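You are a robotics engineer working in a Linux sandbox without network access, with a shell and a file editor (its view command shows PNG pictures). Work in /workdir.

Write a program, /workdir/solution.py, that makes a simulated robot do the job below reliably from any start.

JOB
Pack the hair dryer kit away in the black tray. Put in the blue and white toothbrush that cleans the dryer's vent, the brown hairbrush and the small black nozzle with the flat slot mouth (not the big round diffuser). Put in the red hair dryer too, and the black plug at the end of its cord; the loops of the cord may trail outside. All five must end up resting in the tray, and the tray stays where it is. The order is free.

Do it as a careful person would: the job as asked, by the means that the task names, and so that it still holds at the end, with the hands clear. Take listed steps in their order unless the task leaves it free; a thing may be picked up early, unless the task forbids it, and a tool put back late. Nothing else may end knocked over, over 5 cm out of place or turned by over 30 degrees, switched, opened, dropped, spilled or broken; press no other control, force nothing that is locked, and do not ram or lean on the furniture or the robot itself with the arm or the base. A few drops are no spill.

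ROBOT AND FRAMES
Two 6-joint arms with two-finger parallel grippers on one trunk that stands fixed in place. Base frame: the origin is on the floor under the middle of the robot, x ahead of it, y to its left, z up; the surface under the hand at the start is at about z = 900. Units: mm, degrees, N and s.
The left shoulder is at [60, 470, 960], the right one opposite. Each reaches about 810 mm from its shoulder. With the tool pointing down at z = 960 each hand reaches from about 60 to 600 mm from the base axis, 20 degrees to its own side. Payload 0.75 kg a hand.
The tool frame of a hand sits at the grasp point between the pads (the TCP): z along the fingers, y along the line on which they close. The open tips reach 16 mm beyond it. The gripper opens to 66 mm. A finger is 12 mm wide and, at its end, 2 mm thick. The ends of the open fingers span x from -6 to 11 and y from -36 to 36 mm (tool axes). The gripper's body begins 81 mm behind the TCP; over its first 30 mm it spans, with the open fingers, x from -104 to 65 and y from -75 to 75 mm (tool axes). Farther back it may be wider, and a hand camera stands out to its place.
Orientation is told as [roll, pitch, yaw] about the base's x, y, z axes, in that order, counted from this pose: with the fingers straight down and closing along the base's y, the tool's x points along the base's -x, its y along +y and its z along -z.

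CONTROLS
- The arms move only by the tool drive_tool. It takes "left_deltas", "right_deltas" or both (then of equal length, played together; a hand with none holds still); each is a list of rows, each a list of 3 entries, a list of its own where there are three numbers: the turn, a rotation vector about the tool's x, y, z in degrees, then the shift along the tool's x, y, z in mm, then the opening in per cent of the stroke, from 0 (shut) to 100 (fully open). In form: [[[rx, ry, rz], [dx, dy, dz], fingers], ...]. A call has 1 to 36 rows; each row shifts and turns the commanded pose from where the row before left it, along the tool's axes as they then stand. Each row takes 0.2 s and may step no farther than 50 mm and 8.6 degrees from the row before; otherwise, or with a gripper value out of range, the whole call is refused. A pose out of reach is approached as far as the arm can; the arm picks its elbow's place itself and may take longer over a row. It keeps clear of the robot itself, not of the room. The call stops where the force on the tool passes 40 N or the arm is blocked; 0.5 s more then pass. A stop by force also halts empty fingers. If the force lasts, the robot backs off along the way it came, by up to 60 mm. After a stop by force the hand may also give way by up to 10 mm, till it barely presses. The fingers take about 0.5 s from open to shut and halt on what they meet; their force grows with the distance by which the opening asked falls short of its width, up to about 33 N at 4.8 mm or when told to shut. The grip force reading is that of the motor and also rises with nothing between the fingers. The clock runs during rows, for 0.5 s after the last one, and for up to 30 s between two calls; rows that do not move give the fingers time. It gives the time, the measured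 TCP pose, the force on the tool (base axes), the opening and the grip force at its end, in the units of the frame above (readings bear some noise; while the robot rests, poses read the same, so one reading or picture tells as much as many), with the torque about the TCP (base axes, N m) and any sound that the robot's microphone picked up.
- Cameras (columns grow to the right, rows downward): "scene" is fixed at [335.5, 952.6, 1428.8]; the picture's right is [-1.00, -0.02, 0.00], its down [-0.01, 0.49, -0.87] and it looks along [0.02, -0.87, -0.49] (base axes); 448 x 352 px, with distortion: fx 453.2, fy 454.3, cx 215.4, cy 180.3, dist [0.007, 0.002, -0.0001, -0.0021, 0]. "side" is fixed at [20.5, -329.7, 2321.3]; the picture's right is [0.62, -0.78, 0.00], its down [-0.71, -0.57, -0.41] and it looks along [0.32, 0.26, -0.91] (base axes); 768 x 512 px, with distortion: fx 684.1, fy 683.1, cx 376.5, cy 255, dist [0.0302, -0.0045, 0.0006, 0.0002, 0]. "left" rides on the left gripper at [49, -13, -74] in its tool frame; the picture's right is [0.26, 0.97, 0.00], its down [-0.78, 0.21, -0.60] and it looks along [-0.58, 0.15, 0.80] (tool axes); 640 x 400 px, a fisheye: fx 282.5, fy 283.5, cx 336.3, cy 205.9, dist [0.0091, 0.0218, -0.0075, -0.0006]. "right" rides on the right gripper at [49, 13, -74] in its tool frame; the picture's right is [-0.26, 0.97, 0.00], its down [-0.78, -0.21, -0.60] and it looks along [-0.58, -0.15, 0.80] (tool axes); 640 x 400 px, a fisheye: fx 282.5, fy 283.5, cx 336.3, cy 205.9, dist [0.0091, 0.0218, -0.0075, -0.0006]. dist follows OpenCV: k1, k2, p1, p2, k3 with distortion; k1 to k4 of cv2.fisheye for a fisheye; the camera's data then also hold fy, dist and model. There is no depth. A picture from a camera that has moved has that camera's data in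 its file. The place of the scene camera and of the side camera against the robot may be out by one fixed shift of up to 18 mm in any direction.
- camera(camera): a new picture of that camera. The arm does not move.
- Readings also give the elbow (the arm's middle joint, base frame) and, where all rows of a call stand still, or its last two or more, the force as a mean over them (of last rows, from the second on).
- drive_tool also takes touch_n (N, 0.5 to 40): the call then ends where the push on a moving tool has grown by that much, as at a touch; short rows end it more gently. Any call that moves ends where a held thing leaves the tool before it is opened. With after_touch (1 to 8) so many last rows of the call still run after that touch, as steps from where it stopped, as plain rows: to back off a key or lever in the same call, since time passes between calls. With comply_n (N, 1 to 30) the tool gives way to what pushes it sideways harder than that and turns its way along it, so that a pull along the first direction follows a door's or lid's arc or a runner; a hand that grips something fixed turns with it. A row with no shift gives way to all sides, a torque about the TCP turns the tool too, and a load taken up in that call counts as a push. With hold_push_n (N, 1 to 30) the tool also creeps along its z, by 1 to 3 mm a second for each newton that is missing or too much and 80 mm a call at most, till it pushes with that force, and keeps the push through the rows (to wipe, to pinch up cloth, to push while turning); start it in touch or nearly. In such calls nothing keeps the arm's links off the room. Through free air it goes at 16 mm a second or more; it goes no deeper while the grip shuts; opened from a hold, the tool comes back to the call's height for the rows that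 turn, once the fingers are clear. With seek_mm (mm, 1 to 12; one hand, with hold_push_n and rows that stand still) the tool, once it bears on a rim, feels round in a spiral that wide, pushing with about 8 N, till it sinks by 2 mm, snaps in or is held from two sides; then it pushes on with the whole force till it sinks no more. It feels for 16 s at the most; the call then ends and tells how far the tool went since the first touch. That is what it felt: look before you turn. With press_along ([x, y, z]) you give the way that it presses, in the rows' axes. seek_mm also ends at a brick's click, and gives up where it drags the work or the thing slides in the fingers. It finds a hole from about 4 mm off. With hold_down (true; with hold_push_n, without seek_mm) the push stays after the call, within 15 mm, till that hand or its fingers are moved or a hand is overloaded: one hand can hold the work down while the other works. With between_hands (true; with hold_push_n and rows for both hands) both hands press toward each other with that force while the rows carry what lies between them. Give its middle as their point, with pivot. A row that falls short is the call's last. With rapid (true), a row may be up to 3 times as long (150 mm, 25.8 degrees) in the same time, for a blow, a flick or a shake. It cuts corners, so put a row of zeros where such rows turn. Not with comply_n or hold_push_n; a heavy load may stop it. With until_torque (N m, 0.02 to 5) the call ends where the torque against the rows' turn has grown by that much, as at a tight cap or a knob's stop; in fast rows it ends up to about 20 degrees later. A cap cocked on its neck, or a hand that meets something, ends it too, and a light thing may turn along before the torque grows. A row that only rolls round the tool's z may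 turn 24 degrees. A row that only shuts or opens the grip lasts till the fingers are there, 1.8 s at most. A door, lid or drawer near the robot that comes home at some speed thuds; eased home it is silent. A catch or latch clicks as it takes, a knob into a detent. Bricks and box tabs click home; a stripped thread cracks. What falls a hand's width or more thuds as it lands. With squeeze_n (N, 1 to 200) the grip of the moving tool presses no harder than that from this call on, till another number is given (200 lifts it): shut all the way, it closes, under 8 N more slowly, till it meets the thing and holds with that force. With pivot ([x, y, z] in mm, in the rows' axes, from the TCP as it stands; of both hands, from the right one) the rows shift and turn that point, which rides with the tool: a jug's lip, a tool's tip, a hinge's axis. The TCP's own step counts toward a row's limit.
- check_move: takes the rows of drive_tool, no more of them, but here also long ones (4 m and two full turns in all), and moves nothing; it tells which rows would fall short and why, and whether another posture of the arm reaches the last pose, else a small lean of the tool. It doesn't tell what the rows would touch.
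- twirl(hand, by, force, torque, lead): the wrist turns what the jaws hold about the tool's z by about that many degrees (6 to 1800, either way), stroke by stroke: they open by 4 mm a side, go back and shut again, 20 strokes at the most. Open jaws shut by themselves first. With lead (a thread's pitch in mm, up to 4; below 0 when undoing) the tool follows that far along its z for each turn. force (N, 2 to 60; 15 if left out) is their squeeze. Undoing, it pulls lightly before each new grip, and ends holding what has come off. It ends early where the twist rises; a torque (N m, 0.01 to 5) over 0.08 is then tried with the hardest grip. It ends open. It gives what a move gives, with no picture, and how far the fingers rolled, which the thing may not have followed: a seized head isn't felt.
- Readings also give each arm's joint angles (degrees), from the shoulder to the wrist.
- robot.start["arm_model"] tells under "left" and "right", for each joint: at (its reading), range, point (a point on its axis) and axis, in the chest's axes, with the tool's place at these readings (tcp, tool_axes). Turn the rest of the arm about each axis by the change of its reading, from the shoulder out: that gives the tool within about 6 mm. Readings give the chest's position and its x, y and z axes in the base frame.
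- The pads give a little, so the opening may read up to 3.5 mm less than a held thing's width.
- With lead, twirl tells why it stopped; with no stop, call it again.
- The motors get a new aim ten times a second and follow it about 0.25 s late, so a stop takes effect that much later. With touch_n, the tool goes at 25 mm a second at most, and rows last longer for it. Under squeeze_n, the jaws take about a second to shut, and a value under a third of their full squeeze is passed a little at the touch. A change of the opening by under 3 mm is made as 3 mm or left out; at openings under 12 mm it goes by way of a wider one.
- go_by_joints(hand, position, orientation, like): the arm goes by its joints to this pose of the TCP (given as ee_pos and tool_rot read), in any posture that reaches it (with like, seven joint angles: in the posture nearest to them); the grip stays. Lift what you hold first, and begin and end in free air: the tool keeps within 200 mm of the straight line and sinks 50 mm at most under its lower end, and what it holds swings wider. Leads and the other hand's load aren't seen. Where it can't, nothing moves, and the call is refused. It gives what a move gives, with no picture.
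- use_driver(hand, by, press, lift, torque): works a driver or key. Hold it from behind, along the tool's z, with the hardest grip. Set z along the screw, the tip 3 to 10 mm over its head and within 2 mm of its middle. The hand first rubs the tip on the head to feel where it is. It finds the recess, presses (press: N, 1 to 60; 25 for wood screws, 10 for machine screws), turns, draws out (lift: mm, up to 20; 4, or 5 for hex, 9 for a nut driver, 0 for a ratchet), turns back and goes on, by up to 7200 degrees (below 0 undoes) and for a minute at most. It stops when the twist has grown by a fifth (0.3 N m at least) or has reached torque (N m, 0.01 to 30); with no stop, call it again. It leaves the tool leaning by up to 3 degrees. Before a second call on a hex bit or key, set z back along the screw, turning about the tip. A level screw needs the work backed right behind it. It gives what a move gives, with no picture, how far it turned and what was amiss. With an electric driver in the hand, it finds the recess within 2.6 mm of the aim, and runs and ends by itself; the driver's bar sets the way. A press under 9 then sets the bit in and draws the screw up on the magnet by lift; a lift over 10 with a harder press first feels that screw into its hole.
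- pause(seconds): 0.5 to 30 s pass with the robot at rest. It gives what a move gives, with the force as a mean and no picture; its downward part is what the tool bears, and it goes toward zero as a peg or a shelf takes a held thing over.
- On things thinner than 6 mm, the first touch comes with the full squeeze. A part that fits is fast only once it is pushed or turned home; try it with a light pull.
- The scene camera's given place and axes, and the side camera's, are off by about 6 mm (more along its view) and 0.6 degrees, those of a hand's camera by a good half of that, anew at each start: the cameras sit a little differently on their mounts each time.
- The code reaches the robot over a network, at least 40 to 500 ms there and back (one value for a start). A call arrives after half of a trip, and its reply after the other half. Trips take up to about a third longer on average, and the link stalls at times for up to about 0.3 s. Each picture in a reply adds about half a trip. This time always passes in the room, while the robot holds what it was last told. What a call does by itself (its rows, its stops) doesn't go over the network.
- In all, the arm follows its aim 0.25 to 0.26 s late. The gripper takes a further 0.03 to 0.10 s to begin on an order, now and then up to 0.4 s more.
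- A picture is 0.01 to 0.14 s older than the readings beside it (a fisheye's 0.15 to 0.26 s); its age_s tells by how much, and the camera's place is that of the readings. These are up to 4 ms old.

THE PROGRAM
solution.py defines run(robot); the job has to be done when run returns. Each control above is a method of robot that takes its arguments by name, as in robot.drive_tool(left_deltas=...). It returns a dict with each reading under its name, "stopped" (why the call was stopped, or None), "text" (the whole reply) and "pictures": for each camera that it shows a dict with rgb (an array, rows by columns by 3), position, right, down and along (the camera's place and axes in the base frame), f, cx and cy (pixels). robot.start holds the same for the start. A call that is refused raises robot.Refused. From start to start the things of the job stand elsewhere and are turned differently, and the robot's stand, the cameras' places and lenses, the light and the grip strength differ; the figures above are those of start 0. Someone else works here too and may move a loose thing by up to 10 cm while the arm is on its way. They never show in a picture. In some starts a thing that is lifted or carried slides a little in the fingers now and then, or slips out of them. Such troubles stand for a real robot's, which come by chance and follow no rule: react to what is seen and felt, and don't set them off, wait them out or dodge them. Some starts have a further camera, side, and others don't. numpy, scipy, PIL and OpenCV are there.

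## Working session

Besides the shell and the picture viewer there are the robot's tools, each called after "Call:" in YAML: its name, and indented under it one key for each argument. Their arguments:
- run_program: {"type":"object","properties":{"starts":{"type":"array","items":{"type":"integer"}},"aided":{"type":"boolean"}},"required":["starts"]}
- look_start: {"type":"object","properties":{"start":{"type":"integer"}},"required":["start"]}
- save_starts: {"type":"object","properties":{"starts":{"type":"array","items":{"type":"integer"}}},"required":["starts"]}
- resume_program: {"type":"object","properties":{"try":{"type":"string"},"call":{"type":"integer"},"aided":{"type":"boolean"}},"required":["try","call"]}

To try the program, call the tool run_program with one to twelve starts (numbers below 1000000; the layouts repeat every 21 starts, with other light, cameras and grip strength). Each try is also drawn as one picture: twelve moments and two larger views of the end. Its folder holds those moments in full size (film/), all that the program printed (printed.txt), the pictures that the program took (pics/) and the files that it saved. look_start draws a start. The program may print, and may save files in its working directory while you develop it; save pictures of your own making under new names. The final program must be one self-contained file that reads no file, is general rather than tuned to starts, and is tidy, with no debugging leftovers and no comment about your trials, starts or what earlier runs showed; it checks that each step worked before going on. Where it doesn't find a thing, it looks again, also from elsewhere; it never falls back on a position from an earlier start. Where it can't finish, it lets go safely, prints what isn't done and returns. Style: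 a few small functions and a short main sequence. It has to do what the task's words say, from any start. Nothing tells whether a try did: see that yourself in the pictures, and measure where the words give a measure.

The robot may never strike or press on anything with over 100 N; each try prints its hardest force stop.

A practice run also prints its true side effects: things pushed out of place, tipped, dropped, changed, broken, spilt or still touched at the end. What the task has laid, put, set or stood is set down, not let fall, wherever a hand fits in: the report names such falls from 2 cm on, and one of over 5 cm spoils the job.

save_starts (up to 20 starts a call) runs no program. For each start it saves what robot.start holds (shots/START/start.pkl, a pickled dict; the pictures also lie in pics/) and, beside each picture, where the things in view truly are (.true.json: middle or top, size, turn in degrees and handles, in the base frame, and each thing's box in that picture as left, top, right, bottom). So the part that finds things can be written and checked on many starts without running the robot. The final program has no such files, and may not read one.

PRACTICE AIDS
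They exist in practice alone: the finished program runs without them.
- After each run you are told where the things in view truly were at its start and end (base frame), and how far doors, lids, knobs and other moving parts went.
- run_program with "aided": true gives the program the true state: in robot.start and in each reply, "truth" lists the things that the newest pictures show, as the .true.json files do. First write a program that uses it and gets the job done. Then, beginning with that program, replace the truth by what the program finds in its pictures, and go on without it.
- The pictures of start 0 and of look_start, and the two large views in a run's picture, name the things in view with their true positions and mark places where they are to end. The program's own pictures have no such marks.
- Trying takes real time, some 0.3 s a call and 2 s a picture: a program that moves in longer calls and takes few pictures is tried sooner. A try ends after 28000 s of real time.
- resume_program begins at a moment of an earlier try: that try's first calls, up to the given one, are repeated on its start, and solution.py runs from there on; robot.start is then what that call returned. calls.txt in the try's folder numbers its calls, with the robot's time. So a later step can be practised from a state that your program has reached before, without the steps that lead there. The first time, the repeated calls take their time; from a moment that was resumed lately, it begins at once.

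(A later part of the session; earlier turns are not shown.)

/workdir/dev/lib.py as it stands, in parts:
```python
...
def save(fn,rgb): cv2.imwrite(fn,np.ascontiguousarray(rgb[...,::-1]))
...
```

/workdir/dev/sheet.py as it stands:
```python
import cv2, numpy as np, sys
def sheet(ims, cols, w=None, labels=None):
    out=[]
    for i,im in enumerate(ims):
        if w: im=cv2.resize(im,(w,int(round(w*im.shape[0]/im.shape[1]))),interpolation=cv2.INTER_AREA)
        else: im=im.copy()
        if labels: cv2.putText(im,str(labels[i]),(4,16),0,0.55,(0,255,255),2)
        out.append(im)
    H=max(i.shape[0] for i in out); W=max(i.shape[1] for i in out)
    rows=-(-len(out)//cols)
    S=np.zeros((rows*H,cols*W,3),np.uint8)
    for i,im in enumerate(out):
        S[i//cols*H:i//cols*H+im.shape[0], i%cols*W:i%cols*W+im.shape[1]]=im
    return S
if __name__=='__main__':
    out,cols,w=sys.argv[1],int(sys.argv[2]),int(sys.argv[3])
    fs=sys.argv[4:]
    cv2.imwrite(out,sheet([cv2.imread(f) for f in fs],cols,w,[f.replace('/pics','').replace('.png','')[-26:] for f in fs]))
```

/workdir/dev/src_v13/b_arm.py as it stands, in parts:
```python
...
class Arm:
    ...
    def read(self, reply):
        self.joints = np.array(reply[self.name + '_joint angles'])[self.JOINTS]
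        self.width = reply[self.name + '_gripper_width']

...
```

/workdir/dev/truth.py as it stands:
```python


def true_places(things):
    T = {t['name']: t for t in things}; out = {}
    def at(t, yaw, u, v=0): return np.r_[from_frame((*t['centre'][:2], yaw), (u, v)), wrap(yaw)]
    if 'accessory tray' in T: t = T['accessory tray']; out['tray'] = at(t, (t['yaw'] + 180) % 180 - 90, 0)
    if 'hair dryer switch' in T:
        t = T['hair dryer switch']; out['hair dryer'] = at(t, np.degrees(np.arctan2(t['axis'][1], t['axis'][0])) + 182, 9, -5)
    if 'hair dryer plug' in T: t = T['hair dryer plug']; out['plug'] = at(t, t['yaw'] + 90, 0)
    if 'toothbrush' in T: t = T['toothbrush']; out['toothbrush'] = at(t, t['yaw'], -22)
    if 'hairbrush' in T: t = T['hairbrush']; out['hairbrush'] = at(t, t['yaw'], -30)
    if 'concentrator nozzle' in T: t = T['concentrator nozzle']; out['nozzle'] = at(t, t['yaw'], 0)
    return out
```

Call:
run_program:
  starts: [374,375,376,377,378,379,380,381,382,383,384,385]
  aided: false

```text
start 374: the program ran to its end; ended at 760 s after 405 calls; force stops 0; side effects: none; picture: runs/039_start374/film.png
truly, at the start (base frame, mm): toothbrush middle [618.0, 285.0, 908.0], turned -154.0 degrees; accessory tray middle [520.0, 80.0, 910.0], turned -90.0 degrees; hairbrush middle [548.0, 437.0, 920.0], turned -4.0 degrees; concentrator nozzle middle [410.0, 303.0, 928.0], turned -7.0 degrees; hair dryer plug middle [426.0, -90.0, 909.0], turned 92.0 degrees; hair dryer middle [650.0, -386.0, 921.0], turned 130.0 degrees; comb middle [450.0, 1000.0, 902.0], turned -90.0 degrees; hair dryer cord middle [491.0, -266.0, 905.0]; outlet switch middle [696.0, 645.0, 1017.0], turned to -12.0 degrees (shut -12.0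, open 12.0)
truly, at the end (base frame, mm): toothbrush middle [391.0, 93.0, 912.0], turned -109.0 degrees; accessory tray middle [520.0, 80.0, 910.0], turned -90.0 degrees; hairbrush middle [579.0, 161.0, 924.0], turned -9.0 degrees; concentrator nozzle middle [432.0, 50.0, 932.0], turned -150.0 degrees; hair dryer plug middle [407.0, -4.0, 913.0], turned 96.0 degrees; hair dryer middle [533.0, 41.0, 930.0], turned -108.0 degrees; hair dryer cord middle [456.0, -197.0, 910.0]; outlet switch middle [696.0, 645.0, 1017.0], turned to -12.0 degrees (shut -12.0, open 12.0)
truly, parts that move: outlet switch turns from -12 (shut) to 12 (open) degrees: -12 at the start, -12 to -12 on the way, -12 at the end; hair dryer switch slides from 0 (shut) to 22 (open) mm: 0 at the start, 0 to 0 on the way, 0 at the end; fan wheel turns from 0 (shut) to 360 (open) degrees: 0 at the start, -1.8 to 0.2 on the way, -0.5 at the end
Trying again: the nozzle is not where it was.
Done: all five things lie in the tray.

start 375: the program ran to its end; ended at 774 s after 427 calls; force stops 0; side effects: none; picture: runs/039_start375/film.png
truly, at the start (base frame, mm): toothbrush middle [614.0, 324.0, 908.0], turned 177.0 degrees; accessory tray middle [470.0, 130.0, 910.0], turned -90.0 degrees; hairbrush middle [396.0, 534.0, 920.0], turned 103.0 degrees; concentrator nozzle middle [277.0, 421.0, 928.0], turned 139.0 degrees; hair dryer plug middle [376.0, -40.0, 909.0], turned 92.0 degrees; hair dryer middle [600.0, -336.0, 921.0], turned 130.0 degrees; hair dryer cord middle [441.0, -216.0, 905.0]; fan wheel middle [664.0, -345.0, 939.0], turned to 0.0 degrees (shut 0.0, open 360.0)
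truly, at the end (base frame, mm): toothbrush middle [529.0, 227.0, 912.0], turned 170.0 degrees; accessory tray middle [470.0, 130.0, 910.0], turned -90.0 degrees; hairbrush middle [367.0, 149.0, 924.0], turned 62.0 degrees; concentrator nozzle middle [398.0, 91.0, 932.0], turned 31.0 degrees; hair dryer plug middle [354.0, 39.0, 912.0], turned 95.0 degrees; hair dryer middle [503.0, 106.0, 930.0], turned -97.0 degrees; outlet switch middle [646.0, 695.0, 1017.0], turned to -12.0 degrees (shut -12.0, open 12.0); fan wheel middle [466.0, 161.0, 943.0], turned to -3.3 degrees (shut 0.0, open 360.0)
truly, parts that move: fan wheel turns from 0 (shut) to 360 (open) degrees: 0 at the start, -3.3 to 0 on the way, -3.3 at the end; hair dryer switch slides from 0 (shut) to 22 (open) mm: 0 at the start, 0 to 0 on the way, 0 at the end; outlet switch turns from -12 (shut) to 12 (open) degrees: -12 at the start, -12 to -12 on the way, -12 at the end
Trying again: the toothbrush is not in the fingers.
Done: all five things lie in the tray.

start 376: the program ran to its end; ended at 895 s after 444 calls; force stops 0; side effects: none; picture: runs/039_start376/film.png
truly, at the start (base frame, mm): toothbrush middle [514.0, 274.0, 908.0], turned -164.0 degrees; accessory tray middle [470.0, 30.0, 910.0], turned -90.0 degrees; hairbrush middle [421.0, 403.0, 920.0], turned 19.0 degrees; concentrator nozzle middle [292.0, 237.0, 928.0], turned -157.0 degrees; hair dryer plug middle [376.0, -140.0, 909.0], turned 92.0 degrees; hair dryer middle [600.0, -436.0, 921.0], turned 130.0 degrees; hair dryer cord middle [440.0, -316.0, 905.0]
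truly, at the end (base frame, mm): toothbrush middle [508.0, 118.0, 912.0], turned 0.0 degrees; accessory tray middle [470.0, 30.0, 910.0], turned -90.0 degrees; hairbrush middle [396.0, 34.0, 924.0], turned 120.0 degrees; concentrator nozzle middle [368.0, -35.0, 932.0], turned 4.0 degrees; hair dryer plug middle [339.0, -85.0, 914.0], turned 86.0 degrees; hair dryer middle [543.0, 1.0, 930.0], turned -97.0 degrees; hair dryer cord middle [436.0, -278.0, 910.0]; outlet switch middle [646.0, 595.0, 1017.0], turned to -12.0 degrees (shut -12.0, open 12.0)
truly, parts that move: hair dryer switch slides from 0 (shut) to 22 (open) mm: 0 at the start, 0 to 0 on the way, 0 at the end; outlet switch turns from -12 (shut) to 12 (open) degrees: -12 at the start, -12 to -12 on the way, -12 at the end; fan wheel turns from 0 (shut) to 360 (open) degrees: 0 at the start, -0.1 to 1.2 on the way, 0.8 at the end
Done: all five things lie in the tray.

start 377: the program ran to its end; ended at 673 s after 364 calls; force stops 0; side effects: none; picture: runs/039_start377/film.png
truly, at the start (base frame, mm): toothbrush middle [540.0, 321.0, 908.0], turned 161.0 degrees; accessory tray middle [448.0, 129.0, 910.0], turned -91.0 degrees; hairbrush middle [464.0, 475.0, 920.0], turned -39.0 degrees; concentrator nozzle middle [294.0, 344.0, 928.0], turned -60.0 degrees; hair dryer plug middle [376.0, -40.0, 909.0], turned 92.0 degrees; hair dryer middle [600.0, -336.0, 921.0], turned 130.0 degrees; hair dryer cord middle [441.0, -216.0, 905.0]; fan wheel middle [664.0, -345.0, 939.0], turned to 0.0 degrees (shut 0.0, open 360.0)
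truly, at the end (base frame, mm): toothbrush middle [364.0, 171.0, 912.0], turned 120.0 degrees; accessory tray middle [448.0, 125.0, 910.0], turned -90.0 degrees; hairbrush middle [498.0, 206.0, 924.0], turned -11.0 degrees; concentrator nozzle middle [328.0, 117.0, 932.0], turned -122.0 degrees; hair dryer plug middle [312.0, 54.0, 912.0], turned 101.0 degrees; hair dryer middle [472.0, 75.0, 930.0], turned -114.0 degrees; hair dryer cord middle [378.0, -142.0, 909.0]; fan wheel middle [453.0, 138.0, 943.0], turned to 0.6 degrees (shut 0.0, open 360.0)
truly, parts that move: fan wheel turns from 0 (shut) to 360 (open) degrees: 0 at the start, 0 to 0.6 on the way, 0.6 at the end; hair dryer switch slides from 0 (shut) to 22 (open) mm: 0 at the start, 0 to 0 on the way, 0 at the end; outlet switch turns from -12 (shut) to 12 (open) degrees: -12 at the start, -12 to -12 on the way, -12 at the end
Done: all five things lie in the tray.

start 378: the program ran to its end; ended at 741 s after 420 calls; force stops 0; side effects: none; picture: runs/039_start378/film.png
truly, at the start (base frame, mm): toothbrush middle [550.0, 330.0, 908.0], turned -18.0 degrees; accessory tray middle [470.0, 130.0, 910.0], turned -90.0 degrees; hairbrush middle [342.0, 440.0, 920.0], turned -12.0 degrees; concentrator nozzle middle [373.0, 330.0, 928.0], turned -122.0 degrees; hair dryer plug middle [376.0, -40.0, 909.0], turned 92.0 degrees; hair dryer middle [600.0, -336.0, 921.0], turned 130.0 degrees; hair dryer cord middle [441.0, -216.0, 905.0]
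truly, at the end (base frame, mm): toothbrush middle [388.0, 138.0, 912.0], turned 91.0 degrees; accessory tray middle [469.0, 124.0, 910.0], turned -89.0 degrees; hairbrush middle [523.0, 209.0, 924.0], turned -9.0 degrees; concentrator nozzle middle [341.0, 163.0, 932.0], turned 147.0 degrees; hair dryer plug middle [348.0, 31.0, 914.0], turned 82.0 degrees; hair dryer middle [484.0, 87.0, 930.0], turned -101.0 degrees; hair dryer cord middle [400.0, -179.0, 910.0]; outlet switch middle [646.0, 695.0, 1017.0], turned to -12.0 degrees (shut -12.0, open 12.0)
truly, parts that move: hair dryer switch slides from 0 (shut) to 22 (open) mm: 0 at the start, 0 to 0 on the way, 0 at the end; outlet switch turns from -12 (shut) to 12 (open) degrees: -12 at the start, -12 to -12 on the way, -12 at the end; right grey cupboard door turns from 0 (shut) to 108 (open) degrees: 0 at the start, 0 to 0 on the way, 0 at the end; fan wheel turns from 0 (shut) to 360 (open) degrees: -1.5 at the start, -2.8 to -0.2 on the way, -2.8 at the end; middle yellow cupboard door turns from 0 (shut) to 108 (open) degrees: 0 at the start, 0 to 0 on the way, 0 at the end
Done: all five things lie in the tray.

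start 379: the program ran to its end; ended at 648 s after 366 calls; force stops 0; side effects: none; picture: runs/039_start379/film.png
truly, at the start (base frame, mm): toothbrush middle [546.0, 265.0, 908.0], turned -16.0 degrees; accessory tray middle [470.0, 80.0, 910.0], turned -90.0 degrees; hairbrush middle [470.0, 493.0, 920.0], turned -36.0 degrees; concentrator nozzle middle [364.0, 280.0, 928.0], turned 154.0 degrees; hair dryer plug middle [376.0, -90.0, 909.0], turned 92.0 degrees; hair dryer middle [600.0, -386.0, 921.0], turned 130.0 degrees; hair dryer cord middle [440.0, -266.0, 905.0]
truly, at the end (base frame, mm): toothbrush middle [395.0, 125.0, 912.0], turned 11.0 degrees; accessory tray middle [470.0, 80.0, 910.0], turned -90.0 degrees; hairbrush middle [504.0, 163.0, 924.0], turned -11.0 degrees; concentrator nozzle middle [370.0, 59.0, 932.0], turned 59.0 degrees; hair dryer plug middle [345.0, -4.0, 912.0], turned 100.0 degrees; hair dryer middle [491.0, 22.0, 930.0], turned -111.0 degrees; outlet switch middle [646.0, 645.0, 1017.0], turned to -12.0 degrees (shut -12.0, open 12.0); hair dryer cord middle [394.0, -202.0, 909.0]
truly, parts that move: fan wheel turns from 0 (shut) to 360 (open) degrees: 0 at the start, -0.6 to 0 on the way, -0.6 at the end; hair dryer switch slides from 0 (shut) to 22 (open) mm: 0 at the start, 0 to 0 on the way, 0 at the end; outlet switch turns from -12 (shut) to 12 (open) degrees: -12 at the start, -12 to -12 on the way, -12 at the end
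Trying again: the hairbrush is not where it was.
Done: all five things lie in the tray.

start 380: the program ran to its end; ended at 721 s after 365 calls; force stops 0; side effects: none; picture: runs/039_start380/film.png
truly, at the start (base frame, mm): toothbrush middle [544.0, 228.0, 908.0], turned 3.0 degrees; accessory tray middle [470.0, 30.0, 910.0], turned -90.0 degrees; hairbrush middle [488.0, 430.0, 920.0], turned -56.0 degrees; concentrator nozzle middle [342.0, 232.0, 928.0], turned -19.0 degrees; hair dryer plug middle [376.0, -140.0, 909.0], turned 92.0 degrees; hair dryer middle [600.0, -436.0, 921.0], turned 130.0 degrees; comb middle [400.0, 950.0, 902.0], turned -90.0 degrees; hair dryer cord middle [441.0, -316.0, 905.0]; outlet switch middle [646.0, 595.0, 1017.0], turned to -12.0 degrees (shut -12.0, open 12.0); diffuser middle [700.0, 850.0, 939.0], turned -90.0 degrees
truly, at the end (base frame, mm): toothbrush middle [399.0, 69.0, 912.0], turned 21.0 degrees; accessory tray middle [473.0, 31.0, 910.0], turned -90.0 degrees; hairbrush middle [529.0, 115.0, 924.0], turned -9.0 degrees; concentrator nozzle middle [375.0, 1.0, 932.0], turned -31.0 degrees; hair dryer plug middle [337.0, -67.0, 912.0], turned 109.0 degrees; hair dryer middle [499.0, -16.0, 930.0], turned -108.0 degrees; outlet switch middle [646.0, 595.0, 1017.0], turned to -12.0 degrees (shut -12.0, open 12.0); hair dryer cord middle [402.0, -247.0, 909.0]
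truly, parts that move: outlet switch turns from -12 (shut) to 12 (open) degrees: -12 at the start, -12 to -12 on the way, -12 at the end; hair dryer switch slides from 0 (shut) to 22 (open) mm: 0 at the start, 0 to 0 on the way, 0 at the end; right grey cupboard door turns from 0 (shut) to 108 (open) degrees: 0 at the start, 0 to 0 on the way, 0 at the end; fan wheel turns from 0 (shut) to 360 (open) degrees: -0 at the start, -0 to 0.4 on the way, 0.2 at the end; middle yellow cupboard door turns from 0 (shut) to 108 (open) degrees: 0 at the start, 0 to 0 on the way, 0 at the end
Trying again: the toothbrush is not where it was.
Done: all five things lie in the tray.

start 381: the program ran to its end; ended at 760 s after 452 calls; force stops 0; side effects: none; picture: runs/039_start381/film.png
truly, at the start (base frame, mm): toothbrush middle [581.0, 319.0, 908.0], turned -81.0 degrees; accessory tray middle [470.0, 30.0, 910.0], turned -90.0 degrees; hairbrush middle [369.0, 388.0, 920.0], turned 29.0 degrees; concentrator nozzle middle [340.0, 236.0, 928.0], turned -151.0 degrees; hair dryer plug middle [376.0, -140.0, 909.0], turned 92.0 degrees; hair dryer middle [600.0, -436.0, 921.0], turned 130.0 degrees; comb middle [400.0, 950.0, 902.0], turned -90.0 degrees; hair dryer cord middle [441.0, -316.0, 905.0]; outlet switch middle [646.0, 595.0, 1017.0], turned to -12.0 degrees (shut -12.0, open 12.0); diffuser middle [700.0, 850.0, 939.0], turned -90.0 degrees
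truly, at the end (base frame, mm): toothbrush middle [412.0, 106.0, 912.0], turned -11.0 degrees; accessory tray middle [471.0, 32.0, 910.0], turned -90.0 degrees; hairbrush middle [528.0, 113.0, 924.0], turned -11.0 degrees; concentrator nozzle middle [362.0, 51.0, 932.0], turned -152.0 degrees; hair dryer plug middle [339.0, -53.0, 912.0], turned 101.0 degrees; hair dryer middle [481.0, -15.0, 930.0], turned -108.0 degrees; hair dryer cord middle [393.0, -247.0, 909.0]; outlet switch middle [646.0, 595.0, 1017.0], turned to -12.0 degrees (shut -12.0, open 12.0)
truly, parts that move: outlet switch turns from -12 (shut) to 12 (open) degrees: -12 at the start, -12 to -12 on the way, -12 at the end; fan wheel turns from 0 (shut) to 360 (open) degrees: 0 at the start, -0.4 to 0 on the way, -0.4 at the end; hair dryer switch slides from 0 (shut) to 22 (open) mm: 0 at the start, 0 to 0 on the way, 0 at the end
Trying again: the hairbrush is not where it was.
Done: all five things lie in the tray.

start 382: the program ran to its end; ended at 785 s after 421 calls; force stops 0; side effects: none; picture: runs/039_start382/film.png
truly, at the start (base frame, mm): toothbrush middle [575.0, 280.0, 908.0], turned 27.0 degrees; accessory tray middle [567.0, 79.0, 910.0], turned -89.0 degrees; hairbrush middle [501.0, 498.0, 920.0], turned -106.0 degrees; concentrator nozzle middle [419.0, 275.0, 928.0], turned 0.0 degrees; hair dryer plug middle [426.0, -90.0, 909.0], turned 92.0 degrees; hair dryer middle [650.0, -386.0, 921.0], turned 130.0 degrees; hair dryer cord middle [491.0, -266.0, 905.0]; comb middle [450.0, 1000.0, 902.0], turned -90.0 degrees; outlet switch middle [696.0, 645.0, 1017.0], turned to -12.0 degrees (shut -12.0, open 12.0)
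truly, at the end (base frame, mm): toothbrush middle [501.0, 139.0, 912.0], turned -9.0 degrees; accessory tray middle [568.0, 77.0, 910.0], turned -89.0 degrees; hairbrush middle [593.0, 161.0, 924.0], turned -9.0 degrees; concentrator nozzle middle [450.0, 83.0, 932.0], turned 30.0 degrees; hair dryer plug middle [445.0, 20.0, 913.0], turned 79.0 degrees; hair dryer middle [562.0, 19.0, 930.0], turned -110.0 degrees; hair dryer cord middle [462.0, -202.0, 909.0]; outlet switch middle [696.0, 645.0, 1017.0], turned to -12.0 degrees (shut -12.0, open 12.0)
truly, parts that move: outlet switch turns from -12 (shut) to 12 (open) degrees: -12 at the start, -12 to -12 on the way, -12 at the end; hair dryer switch slides from 0 (shut) to 22 (open) mm: 0 at the start, 0 to 0 on the way, 0 at the end; fan wheel turns from 0 (shut) to 360 (open) degrees: -3 at the start, -3.1 to -2.7 on the way, -2.7 at the end
Trying again: the nozzle is not where it was.
Done: all five things lie in the tray.

start 383: the program ran to its end; ended at 991 s after 521 calls; force stops 0; side effects: none; picture: runs/039_start383/film.png
truly, at the start (base frame, mm): toothbrush middle [598.0, 285.0, 908.0], turned 19.0 degrees; accessory tray middle [520.0, 80.0, 910.0], turned -90.0 degrees; hairbrush middle [450.0, 491.0, 920.0], turned 152.0 degrees; concentrator nozzle middle [393.0, 263.0, 928.0], turned -174.0 degrees; hair dryer plug middle [426.0, -90.0, 909.0], turned 92.0 degrees; hair dryer middle [650.0, -386.0, 921.0], turned 130.0 degrees; comb middle [450.0, 1000.0, 902.0], turned -90.0 degrees; hair dryer cord middle [490.0, -266.0, 905.0]
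truly, at the end (base frame, mm): toothbrush middle [386.0, 95.0, 912.0], turned -80.0 degrees; accessory tray middle [520.0, 79.0, 910.0], turned -90.0 degrees; hairbrush middle [580.0, 162.0, 924.0], turned -9.0 degrees; concentrator nozzle middle [430.0, 132.0, 932.0], turned 90.0 degrees; hair dryer plug middle [398.0, -23.0, 913.0], turned 99.0 degrees; hair dryer middle [537.0, 40.0, 930.0], turned -110.0 degrees; hair dryer cord middle [456.0, -204.0, 910.0]; outlet switch middle [696.0, 645.0, 1017.0], turned to -12.0 degrees (shut -12.0, open 12.0)
truly, parts that move: outlet switch turns from -12 (shut) to 12 (open) degrees: -12 at the start, -12 to -12 on the way, -12 at the end; hair dryer switch slides from 0 (shut) to 22 (open) mm: 0 at the start, 0 to 0 on the way, 0 at the end; right grey cupboard door turns from 0 (shut) to 108 (open) degrees: 0 at the start, 0 to 0 on the way, 0 at the end; fan wheel turns from 0 (shut) to 360 (open) degrees: -2 at the start, -2 to 1.8 on the way, 1.5 at the end
Trying again: the left arm was stopped in row 4 (left hand): the held thing left the tool; the commanded pose is now the measured one.
Done: all five things lie in the tray.

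start 384: the program ran to its end; ended at 702 s after 425 calls; force stops 0; side effects: none; picture: runs/039_start384/film.png
truly, at the start (base frame, mm): toothbrush middle [585.0, 340.0, 908.0], turned -16.0 degrees; accessory tray middle [520.0, 130.0, 910.0], turned -90.0 degrees; hairbrush middle [432.0, 483.0, 920.0], turned 150.0 degrees; concentrator nozzle middle [372.0, 344.0, 928.0], turned 4.0 degrees; hair dryer plug middle [426.0, -40.0, 909.0], turned 92.0 degrees; hair dryer middle [650.0, -336.0, 921.0], turned 130.0 degrees; hair dryer cord middle [491.0, -216.0, 905.0]
truly, at the end (base frame, mm): toothbrush middle [456.0, 222.0, 912.0], turned 11.0 degrees; accessory tray middle [520.0, 130.0, 910.0], turned -90.0 degrees; hairbrush middle [575.0, 179.0, 924.0], turned -9.0 degrees; concentrator nozzle middle [402.0, 138.0, 932.0], turned 30.0 degrees; hair dryer plug middle [391.0, 80.0, 913.0], turned 80.0 degrees; hair dryer middle [508.0, 68.0, 930.0], turned -114.0 degrees; hair dryer cord middle [421.0, -149.0, 910.0]; outlet switch middle [696.0, 695.0, 1017.0], turned to -12.0 degrees (shut -12.0, open 12.0)
truly, parts that move: outlet switch turns from -12 (shut) to 12 (open) degrees: -12 at the start, -12 to -12 on the way, -12 at the end; hair dryer switch slides from 0 (shut) to 22 (open) mm: 0 at the start, 0 to 0 on the way, 0 at the end; fan wheel turns from 0 (shut) to 360 (open) degrees: -1.7 at the start, -1.7 to -0.9 on the way, -1.2 at the end
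Done: all five things lie in the tray.

start 385: the program ran to its end; ended at 847 s after 529 calls; force stops 0; side effects: none; picture: runs/039_start385/film.png
truly, at the start (base frame, mm): toothbrush middle [558.0, 246.0, 908.0], turned 8.0 degrees; accessory tray middle [470.0, 30.0, 910.0], turned -90.0 degrees; hairbrush middle [543.0, 379.0, 920.0], turned -156.0 degrees; concentrator nozzle middle [293.0, 341.0, 928.0], turned -118.0 degrees; hair dryer plug middle [376.0, -140.0, 909.0], turned 92.0 degrees; hair dryer middle [600.0, -436.0, 921.0], turned 130.0 degrees; hair dryer cord middle [441.0, -316.0, 905.0]; comb middle [400.0, 950.0, 902.0], turned -90.0 degrees; outlet switch middle [646.0, 595.0, 1017.0], turned to -12.0 degrees (shut -12.0, open 12.0)
truly, at the end (base frame, mm): toothbrush middle [336.0, 41.0, 912.0], turned -80.0 degrees; accessory tray middle [470.0, 30.0, 910.0], turned -90.0 degrees; hairbrush middle [514.0, 101.0, 924.0], turned -10.0 degrees; concentrator nozzle middle [392.0, 61.0, 932.0], turned 119.0 degrees; hair dryer plug middle [338.0, -73.0, 912.0], turned 108.0 degrees; hair dryer middle [492.0, -26.0, 930.0], turned -110.0 degrees; hair dryer cord middle [397.0, -254.0, 909.0]; outlet switch middle [646.0, 595.0, 1017.0], turned to -12.0 degrees (shut -12.0, open 12.0)
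truly, parts that move: outlet switch turns from -12 (shut) to 12 (open) degrees: -12 at the start, -12 to -12 on the way, -12 at the end; hair dryer switch slides from 0 (shut) to 22 (open) mm: 0 at the start, 0 to 0 on the way, 0 at the end; right grey cupboard door turns from 0 (shut) to 108 (open) degrees: 0 at the start, 0 to 0 on the way, 0 at the end; fan wheel turns from 0 (shut) to 360 (open) degrees: -0.6 at the start, -0.6 to -0.2 on the way, -0.2 at the end
Trying again: the hairbrush hangs too low in the fingers.
Done: all five things lie in the tray.
```

```bash
cd /workdir/dev; cat z2.py | head -20; python z2.py '039_*' 4; ls -la ../v/a.png; cat z16.py
```

```text
from lib import *
# last picture taken with the hand turned by about -75 degrees (second pose of the round)
ims=[];lab=[]
for d in sorted(glob.glob('/workdir/runs/'+sys.argv[1])):
    fs=sorted(glob.glob(d+'/pics/*.json'),key=lambda f:int(f.split('/')[-1].split('_')[0]))
    fs=[f for f in fs if not f.endswith('true.json')]
    k=int(sys.argv[2]) if len(sys.argv)>2 else 4
    f=fs[-1-k]
    im=cv2.imread(f[:-5]+'.png')[...,::-1]; ims.append(np.uint8(255*(im/255.)**.6)); lab.append(d[-12:])
save('/workdir/v/a.png',sheet(ims,3,520,lab))
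-rw-r--r-- 1 agent agent 3044651 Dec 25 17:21 ../v/a.png
exec(open('/workdir/dev/lib.py').read())
# start: tray start, tray end, toothbrush, hairbrush, nozzle, plug, dryer (x, y, turned)
D={294:((470,130,-90),(469,126,-89),(391,193,-9),(513,196,-10),(361,114,-1),(342,47,96),(481,67,-111)),
295:((470,80,-90),(470,80,-90),(388,86,41),(524,162,-9),(359,140,-1),(341,-1,101),(504,23,-112)),
296:((470,30,-90),(474,31,-90),(512,122,0),(399,38,120),(354,-19,-50),(343,-83,88),(541,5,-97)),
297:((470,30,-90),(470,30,-90),(383,49,-60),(515,100,-11),(350,1,149),(342,-63,105),(494,-28,-110)),
298:((567,79,-89),(567,77,-89),(510,138,-19),(624,131,-18),(436,73,-149),(435,10,85),(552,12,-111)),
299:((520,80,-90),(520,80,-90),(456,143,-10),(571,153,-9),(414,93,30),(396,-4,95),(524,27,-112)),
300:((520,130,-90),(521,130,-90),(425,157,-60),(579,211,-9),(399,118,152),(397,58,97),(539,90,-110)),
301:((470,30,-90),(470,30,-90),(404,94,-11),(513,104,-10),(359,40,29),(325,-48,100),(477,-31,-114)),
302:((520,130,-90),(518,130,-90),(380,138,90),(575,212,-10),(425,185,121),(426,94,92),(533,95,-107)),
303:((520,80,-90),(520,80,-90),(522,176,170),(388,85,80),(454,46,-61),(426,-2,85),(569,60,-99)),
304:((520,80,-90),(520,77,-90),(575,176,180),(403,85,70),(458,27,152),(418,-24,94),(564,51,-99)),
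305:((447,137,91),(447,137,91),(391,223,11),(580,130,-89),(332,123,2),(323,49,102),(451,102,-101))}
P=shot(0)[1]; rel=to_frame(np.array([600,-336,130.]),P['hair dryer'][:2]); dy=P['hair dryer'][2]-130
for s,(t0,t1,*th) in D.items():
    names=['toothbrush','hairbrush','concentrator nozzle','hair dryer plug']
    T=true_places([dict(name='accessory tray',centre=t1,yaw=t1[2])]+[dict(name=n,centre=p,yaw=p[2]) for n,p in zip(names,th)])
    T['hair dryer']=np.r_[from_frame(th[4],rel),th[4][2]+dy]
    print(s,'tray moved %.0f'%np.linalg.norm(np.subtract(t0,t1)[:2]),{t.name:round(float(rim_gap(T['tray'],from_frame(T[t.name],footprint(t))).min())) for t in KIT})
```

View /workdir/v/a.png

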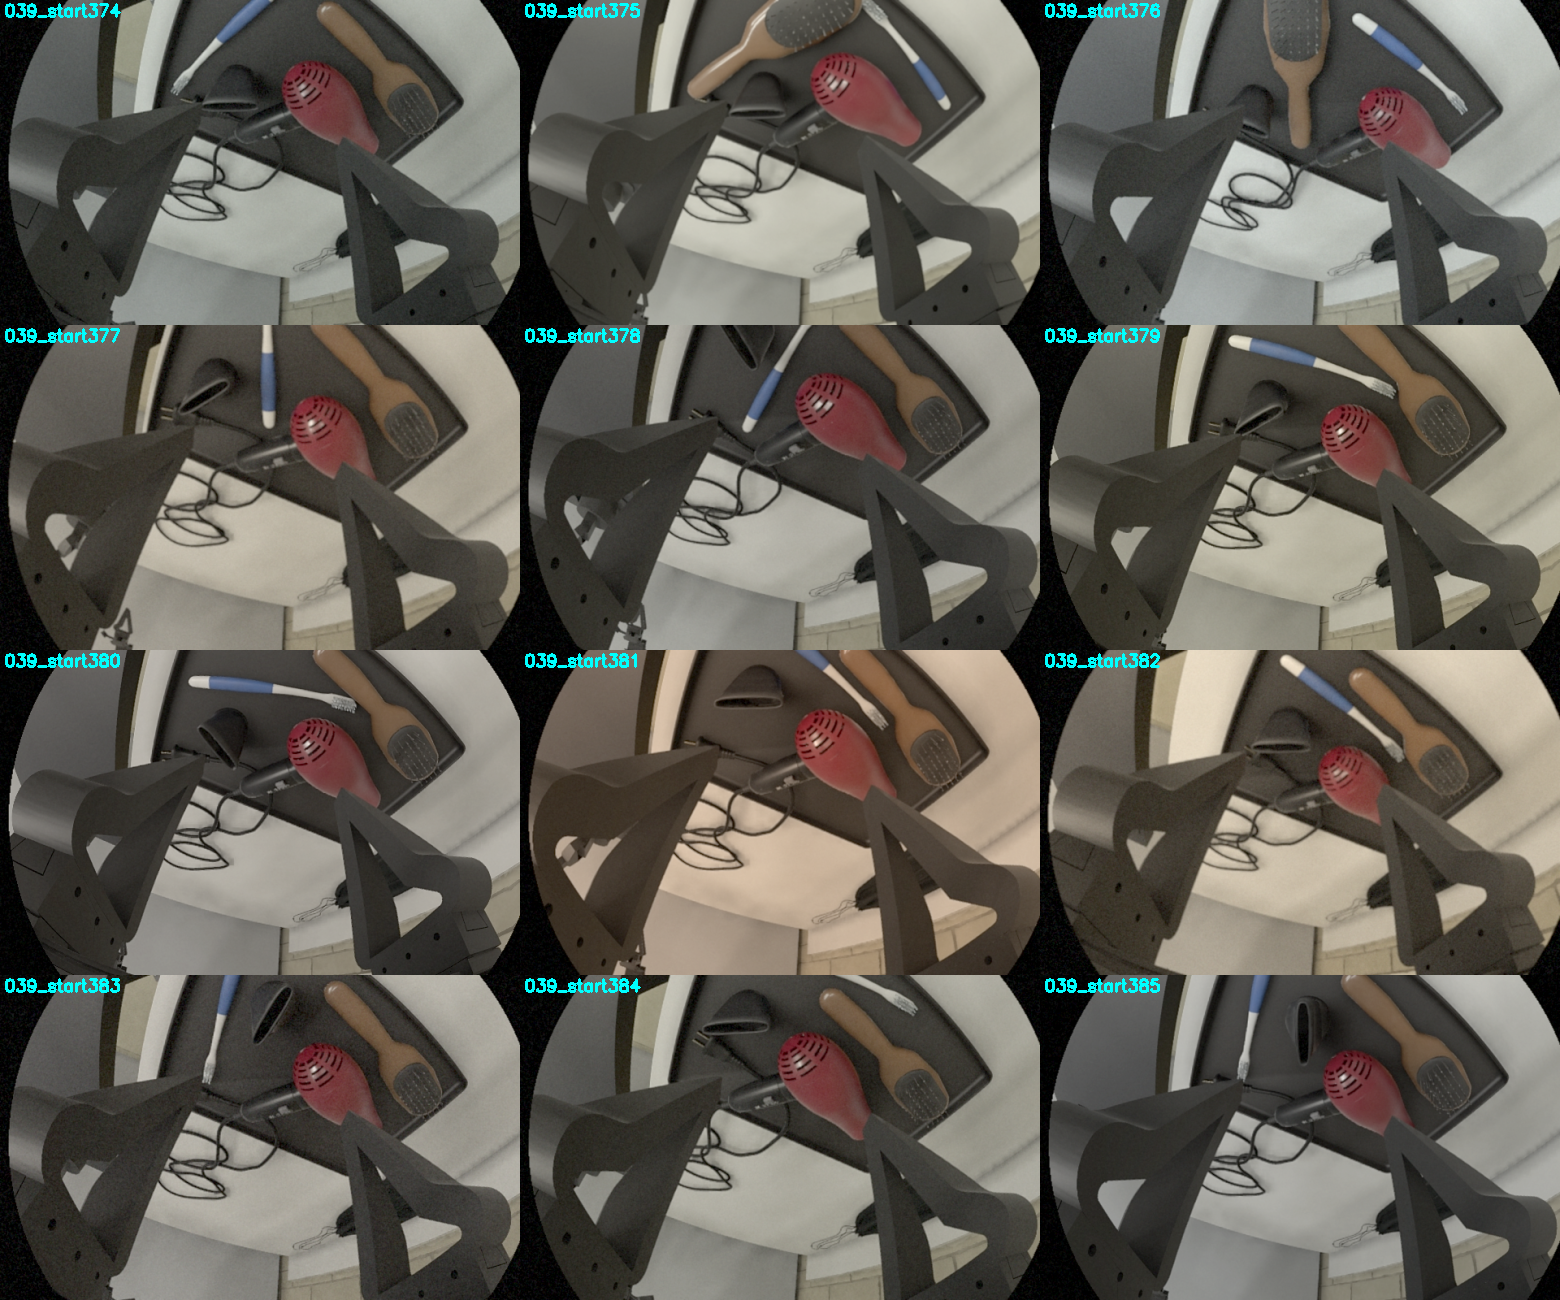

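```bash
cd /workdir/dev; python - <<'E'
s=open('z16.py').read()
a=s.index('D={'); b=s.index('P=shot')
D='''D={374:((520,80,-90),(520,80,-90),(391,93,-109),(579,161,-9),(432,50,-150),(407,-4,96),(533,41,-108)),
375:((470,130,-90),(470,130,-90),(529,227,170),(367,149,62),(398,91,31),(354,39,95),(503,106,-97)),
376:((470,30,-90),(470,30,-90),(508,118,0),(396,34,120),(368,-35,4),(339,-85,86),(543,1,-97)),
377:((448,129,-91),(448,125,-90),(364,171,120),(498,206,-11),(328,117,-122),(312,54,101),(472,75,-114)),
378:((470,130,-90),(469,124,-89),(388,138,91),(523,209,-9),(341,163,147),(348,31,82),(484,87,-101)),
379:((470,80,-90),(470,80,-90),(395,125,11),(504,163,-11),(370,59,59),(345,-4,100),(491,22,-111)),
380:((470,30,-90),(473,31,-90),(399,69,21),(529,115,-9),(375,1,-31),(337,-67,109),(499,-16,-108)),
381:((470,30,-90),(471,32,-90),(412,106,-11),(528,113,-11),(362,51,-152),(339,-53,101),(481,-15,-108)),
382:((567,79,-89),(568,77,-89),(501,139,-9),(593,161,-9),(450,83,30),(445,20,79),(562,19,-110)),
383:((520,80,-90),(520,79,-90),(386,95,-80),(580,162,-9),(430,132,90),(398,-23,99),(537,40,-110)),
384:((520,130,-90),(520,130,-90),(456,222,11),(575,179,-9),(402,138,30),(391,80,80),(508,68,-114)),
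385:((470,30,-90),(470,30,-90),(336,41,-80),(514,101,-10),(392,61,119),(338,-73,108),(492,-26,-110))}
'''
open('z16.py','w').write(s[:a]+D+s[b:])
E
python z16.py; for s in 375 383 385; do echo $s; ls ../runs/039_start$s/pics | grep png | sort -n | tr '\n' ' ' | sed 's/.png//g; s/_left/L/g; s/_right/R/g'; echo; done
```

```text
374 tray moved 0 {'plug': 22, 'hair dryer': 18, 'hairbrush': 1, 'toothbrush': 11, 'nozzle': 58}
375 tray moved 0 {'plug': 16, 'hair dryer': 21, 'hairbrush': 0, 'toothbrush': 7, 'nozzle': 62}
376 tray moved 0 {'plug': -6, 'hair dryer': 9, 'hairbrush': 17, 'toothbrush': 30, 'nozzle': 36}
377 tray moved 4 {'plug': 2, 'hair dryer': 14, 'hairbrush': 11, 'toothbrush': -2, 'nozzle': 31}
378 tray moved 6 {'plug': 16, 'hair dryer': 13, 'hairbrush': 5, 'toothbrush': 16, 'nozzle': 19}
379 tray moved 0 {'plug': 13, 'hair dryer': 3, 'hairbrush': 9, 'toothbrush': 8, 'nozzle': 51}
380 tray moved 3 {'plug': 3, 'hair dryer': 10, 'hairbrush': 4, 'toothbrush': 13, 'nozzle': 48}
381 tray moved 2 {'plug': 6, 'hair dryer': 10, 'hairbrush': 4, 'toothbrush': 24, 'nozzle': 37}
382 tray moved 2 {'plug': 14, 'hair dryer': 3, 'hairbrush': 11, 'toothbrush': 17, 'nozzle': 28}
383 tray moved 1 {'plug': 4, 'hair dryer': 20, 'hairbrush': 0, 'toothbrush': 17, 'nozzle': 39}
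384 tray moved 0 {'plug': 9, 'hair dryer': 2, 'hairbrush': 5, 'toothbrush': 11, 'nozzle': 28}
385 tray moved 0 {'plug': 1, 'hair dryer': 3, 'hairbrush': 17, 'toothbrush': 19, 'nozzle': 65}
375
000L 000R 000_scene 000_side 004L 008L 011L 015L 019L 024R 028R 031R 035R 039R 042R 046R 050R 054R 058R 064L 067L 071L 075L 079L 084R 088R 111R 114R 117R 121R 124R 129L 134R 137R 167R 171R 174R 177R 181R 186L 189L 192L 214L 217L 220L 224L 227L 230L 234L 237L 244L 248L 251L 255L 258L 261L 264L 267L 270L 273L 276L 280L 283L 286L 289L 292L 295L 306L 309L 312L 315L 318L 322L 325L 328L 340L 343L 346L 349L 352L 356L 359L 362L 369L 373L 376L 380L 383L 386L 389L 392L 402L 405L 409L 412L 415L 419L 422L 425L 452L 455L 458L 461L 464L 468L 471L 
383
000L 000R 000_scene 000_side 005L 009L 012L 016L 020L 025R 029R 033R 037R 041R 044R 049R 052R 056R 060R 066L 070L 073L 077L 081L 086R 090R 111R 115R 118R 122R 125R 129R 133R 136R 166R 169R 173R 176R 179R 183R 188L 191L 210L 214L 217L 220L 223L 228R 233L 236L 243L 247L 251L 254L 257L 260L 263L 266L 269L 272L 276L 279L 282L 285L 288L 291L 294L 297L 301L 304L 307L 310L 313L 316L 319L 322L 325L 336L 339L 342L 345L 349L 353R 358L 361L 368L 372L 375L 378L 386L 389L 392L 395L 398L 403R 407L 410L 418L 422L 425L 428L 431L 434L 437L 440L 443L 446L 449L 452L 456L 459L 462L 465L 468L 471L 474L 477L 480L 483L 494L 497L 500L 503L 506L 511R 515L 518L 550L 553L 557L 560L 563L 566L 570R 
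385
000L 000R 000_scene 000_side 005L 008L 012L 016L 020L 025R 029R 032R 036R 040R 043R 047R 051R 055R 059R 065L 069L 073L 077L 080L 087R 090R 114R 118R 121R 124R 128R 131R 135R 138R 168R 171R 175R 178R 181R 185R 190L 193L 200L 204L 208L 211L 217L 222L 225L 228L 231L 236R 241L 244L 251L 255L 258L 261L 265L 268L 271L 274L 277L 280L 283L 286L 289L 293L 296L 299L 302L 305L 308L 311L 314L 317L 321L 324L 327L 330L 340L 343L 347L 350L 353L 358R 363L 367L 375L 379L 382L 385L 388L 391L 394L 398L 401L 404L 407L 410L 413L 416L 419L 422L 425L 428L 431L 434L 438L 441L 444L 447L 450L 453L 456L 459L 462L 465L 468L 471L 474L 478L 481L 484L 487L 490L 493L 503L 506L 510L 513L 516L 521R 525L 528L 556L 559L 562L 565L 568L 572L 576R 
```

```bash
cd /workdir/dev; python - <<'E'
from lib import *
L=[('375',n) for n in('325_left','328_left','340_left','359_left')]+[('385',n) for n in('200_left','204_left','208_left','211_left')]+[('383',n) for n in('368_left','375_left','378_left','386_left')]
fs=[f'/workdir/runs/039_start{s}/pics/{n}.png' for s,n in L]
for s in '376','385','377','383':
    fs.append(sorted(glob.glob(f'/workdir/runs/039_start{s}/pics/*.png'),key=lambda f:int(f.split('/')[-1].split('_')[0]))[-1])
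save('/workdir/v/a.png',sheet([np.uint8(255*(cv2.imread(f)[...,::-1]/255.)**.6) for f in fs],4,460,[f.split('start')[1].replace('/pics/',' ')[:-4] for f in fs]))
E
```

```text
(no output)
```

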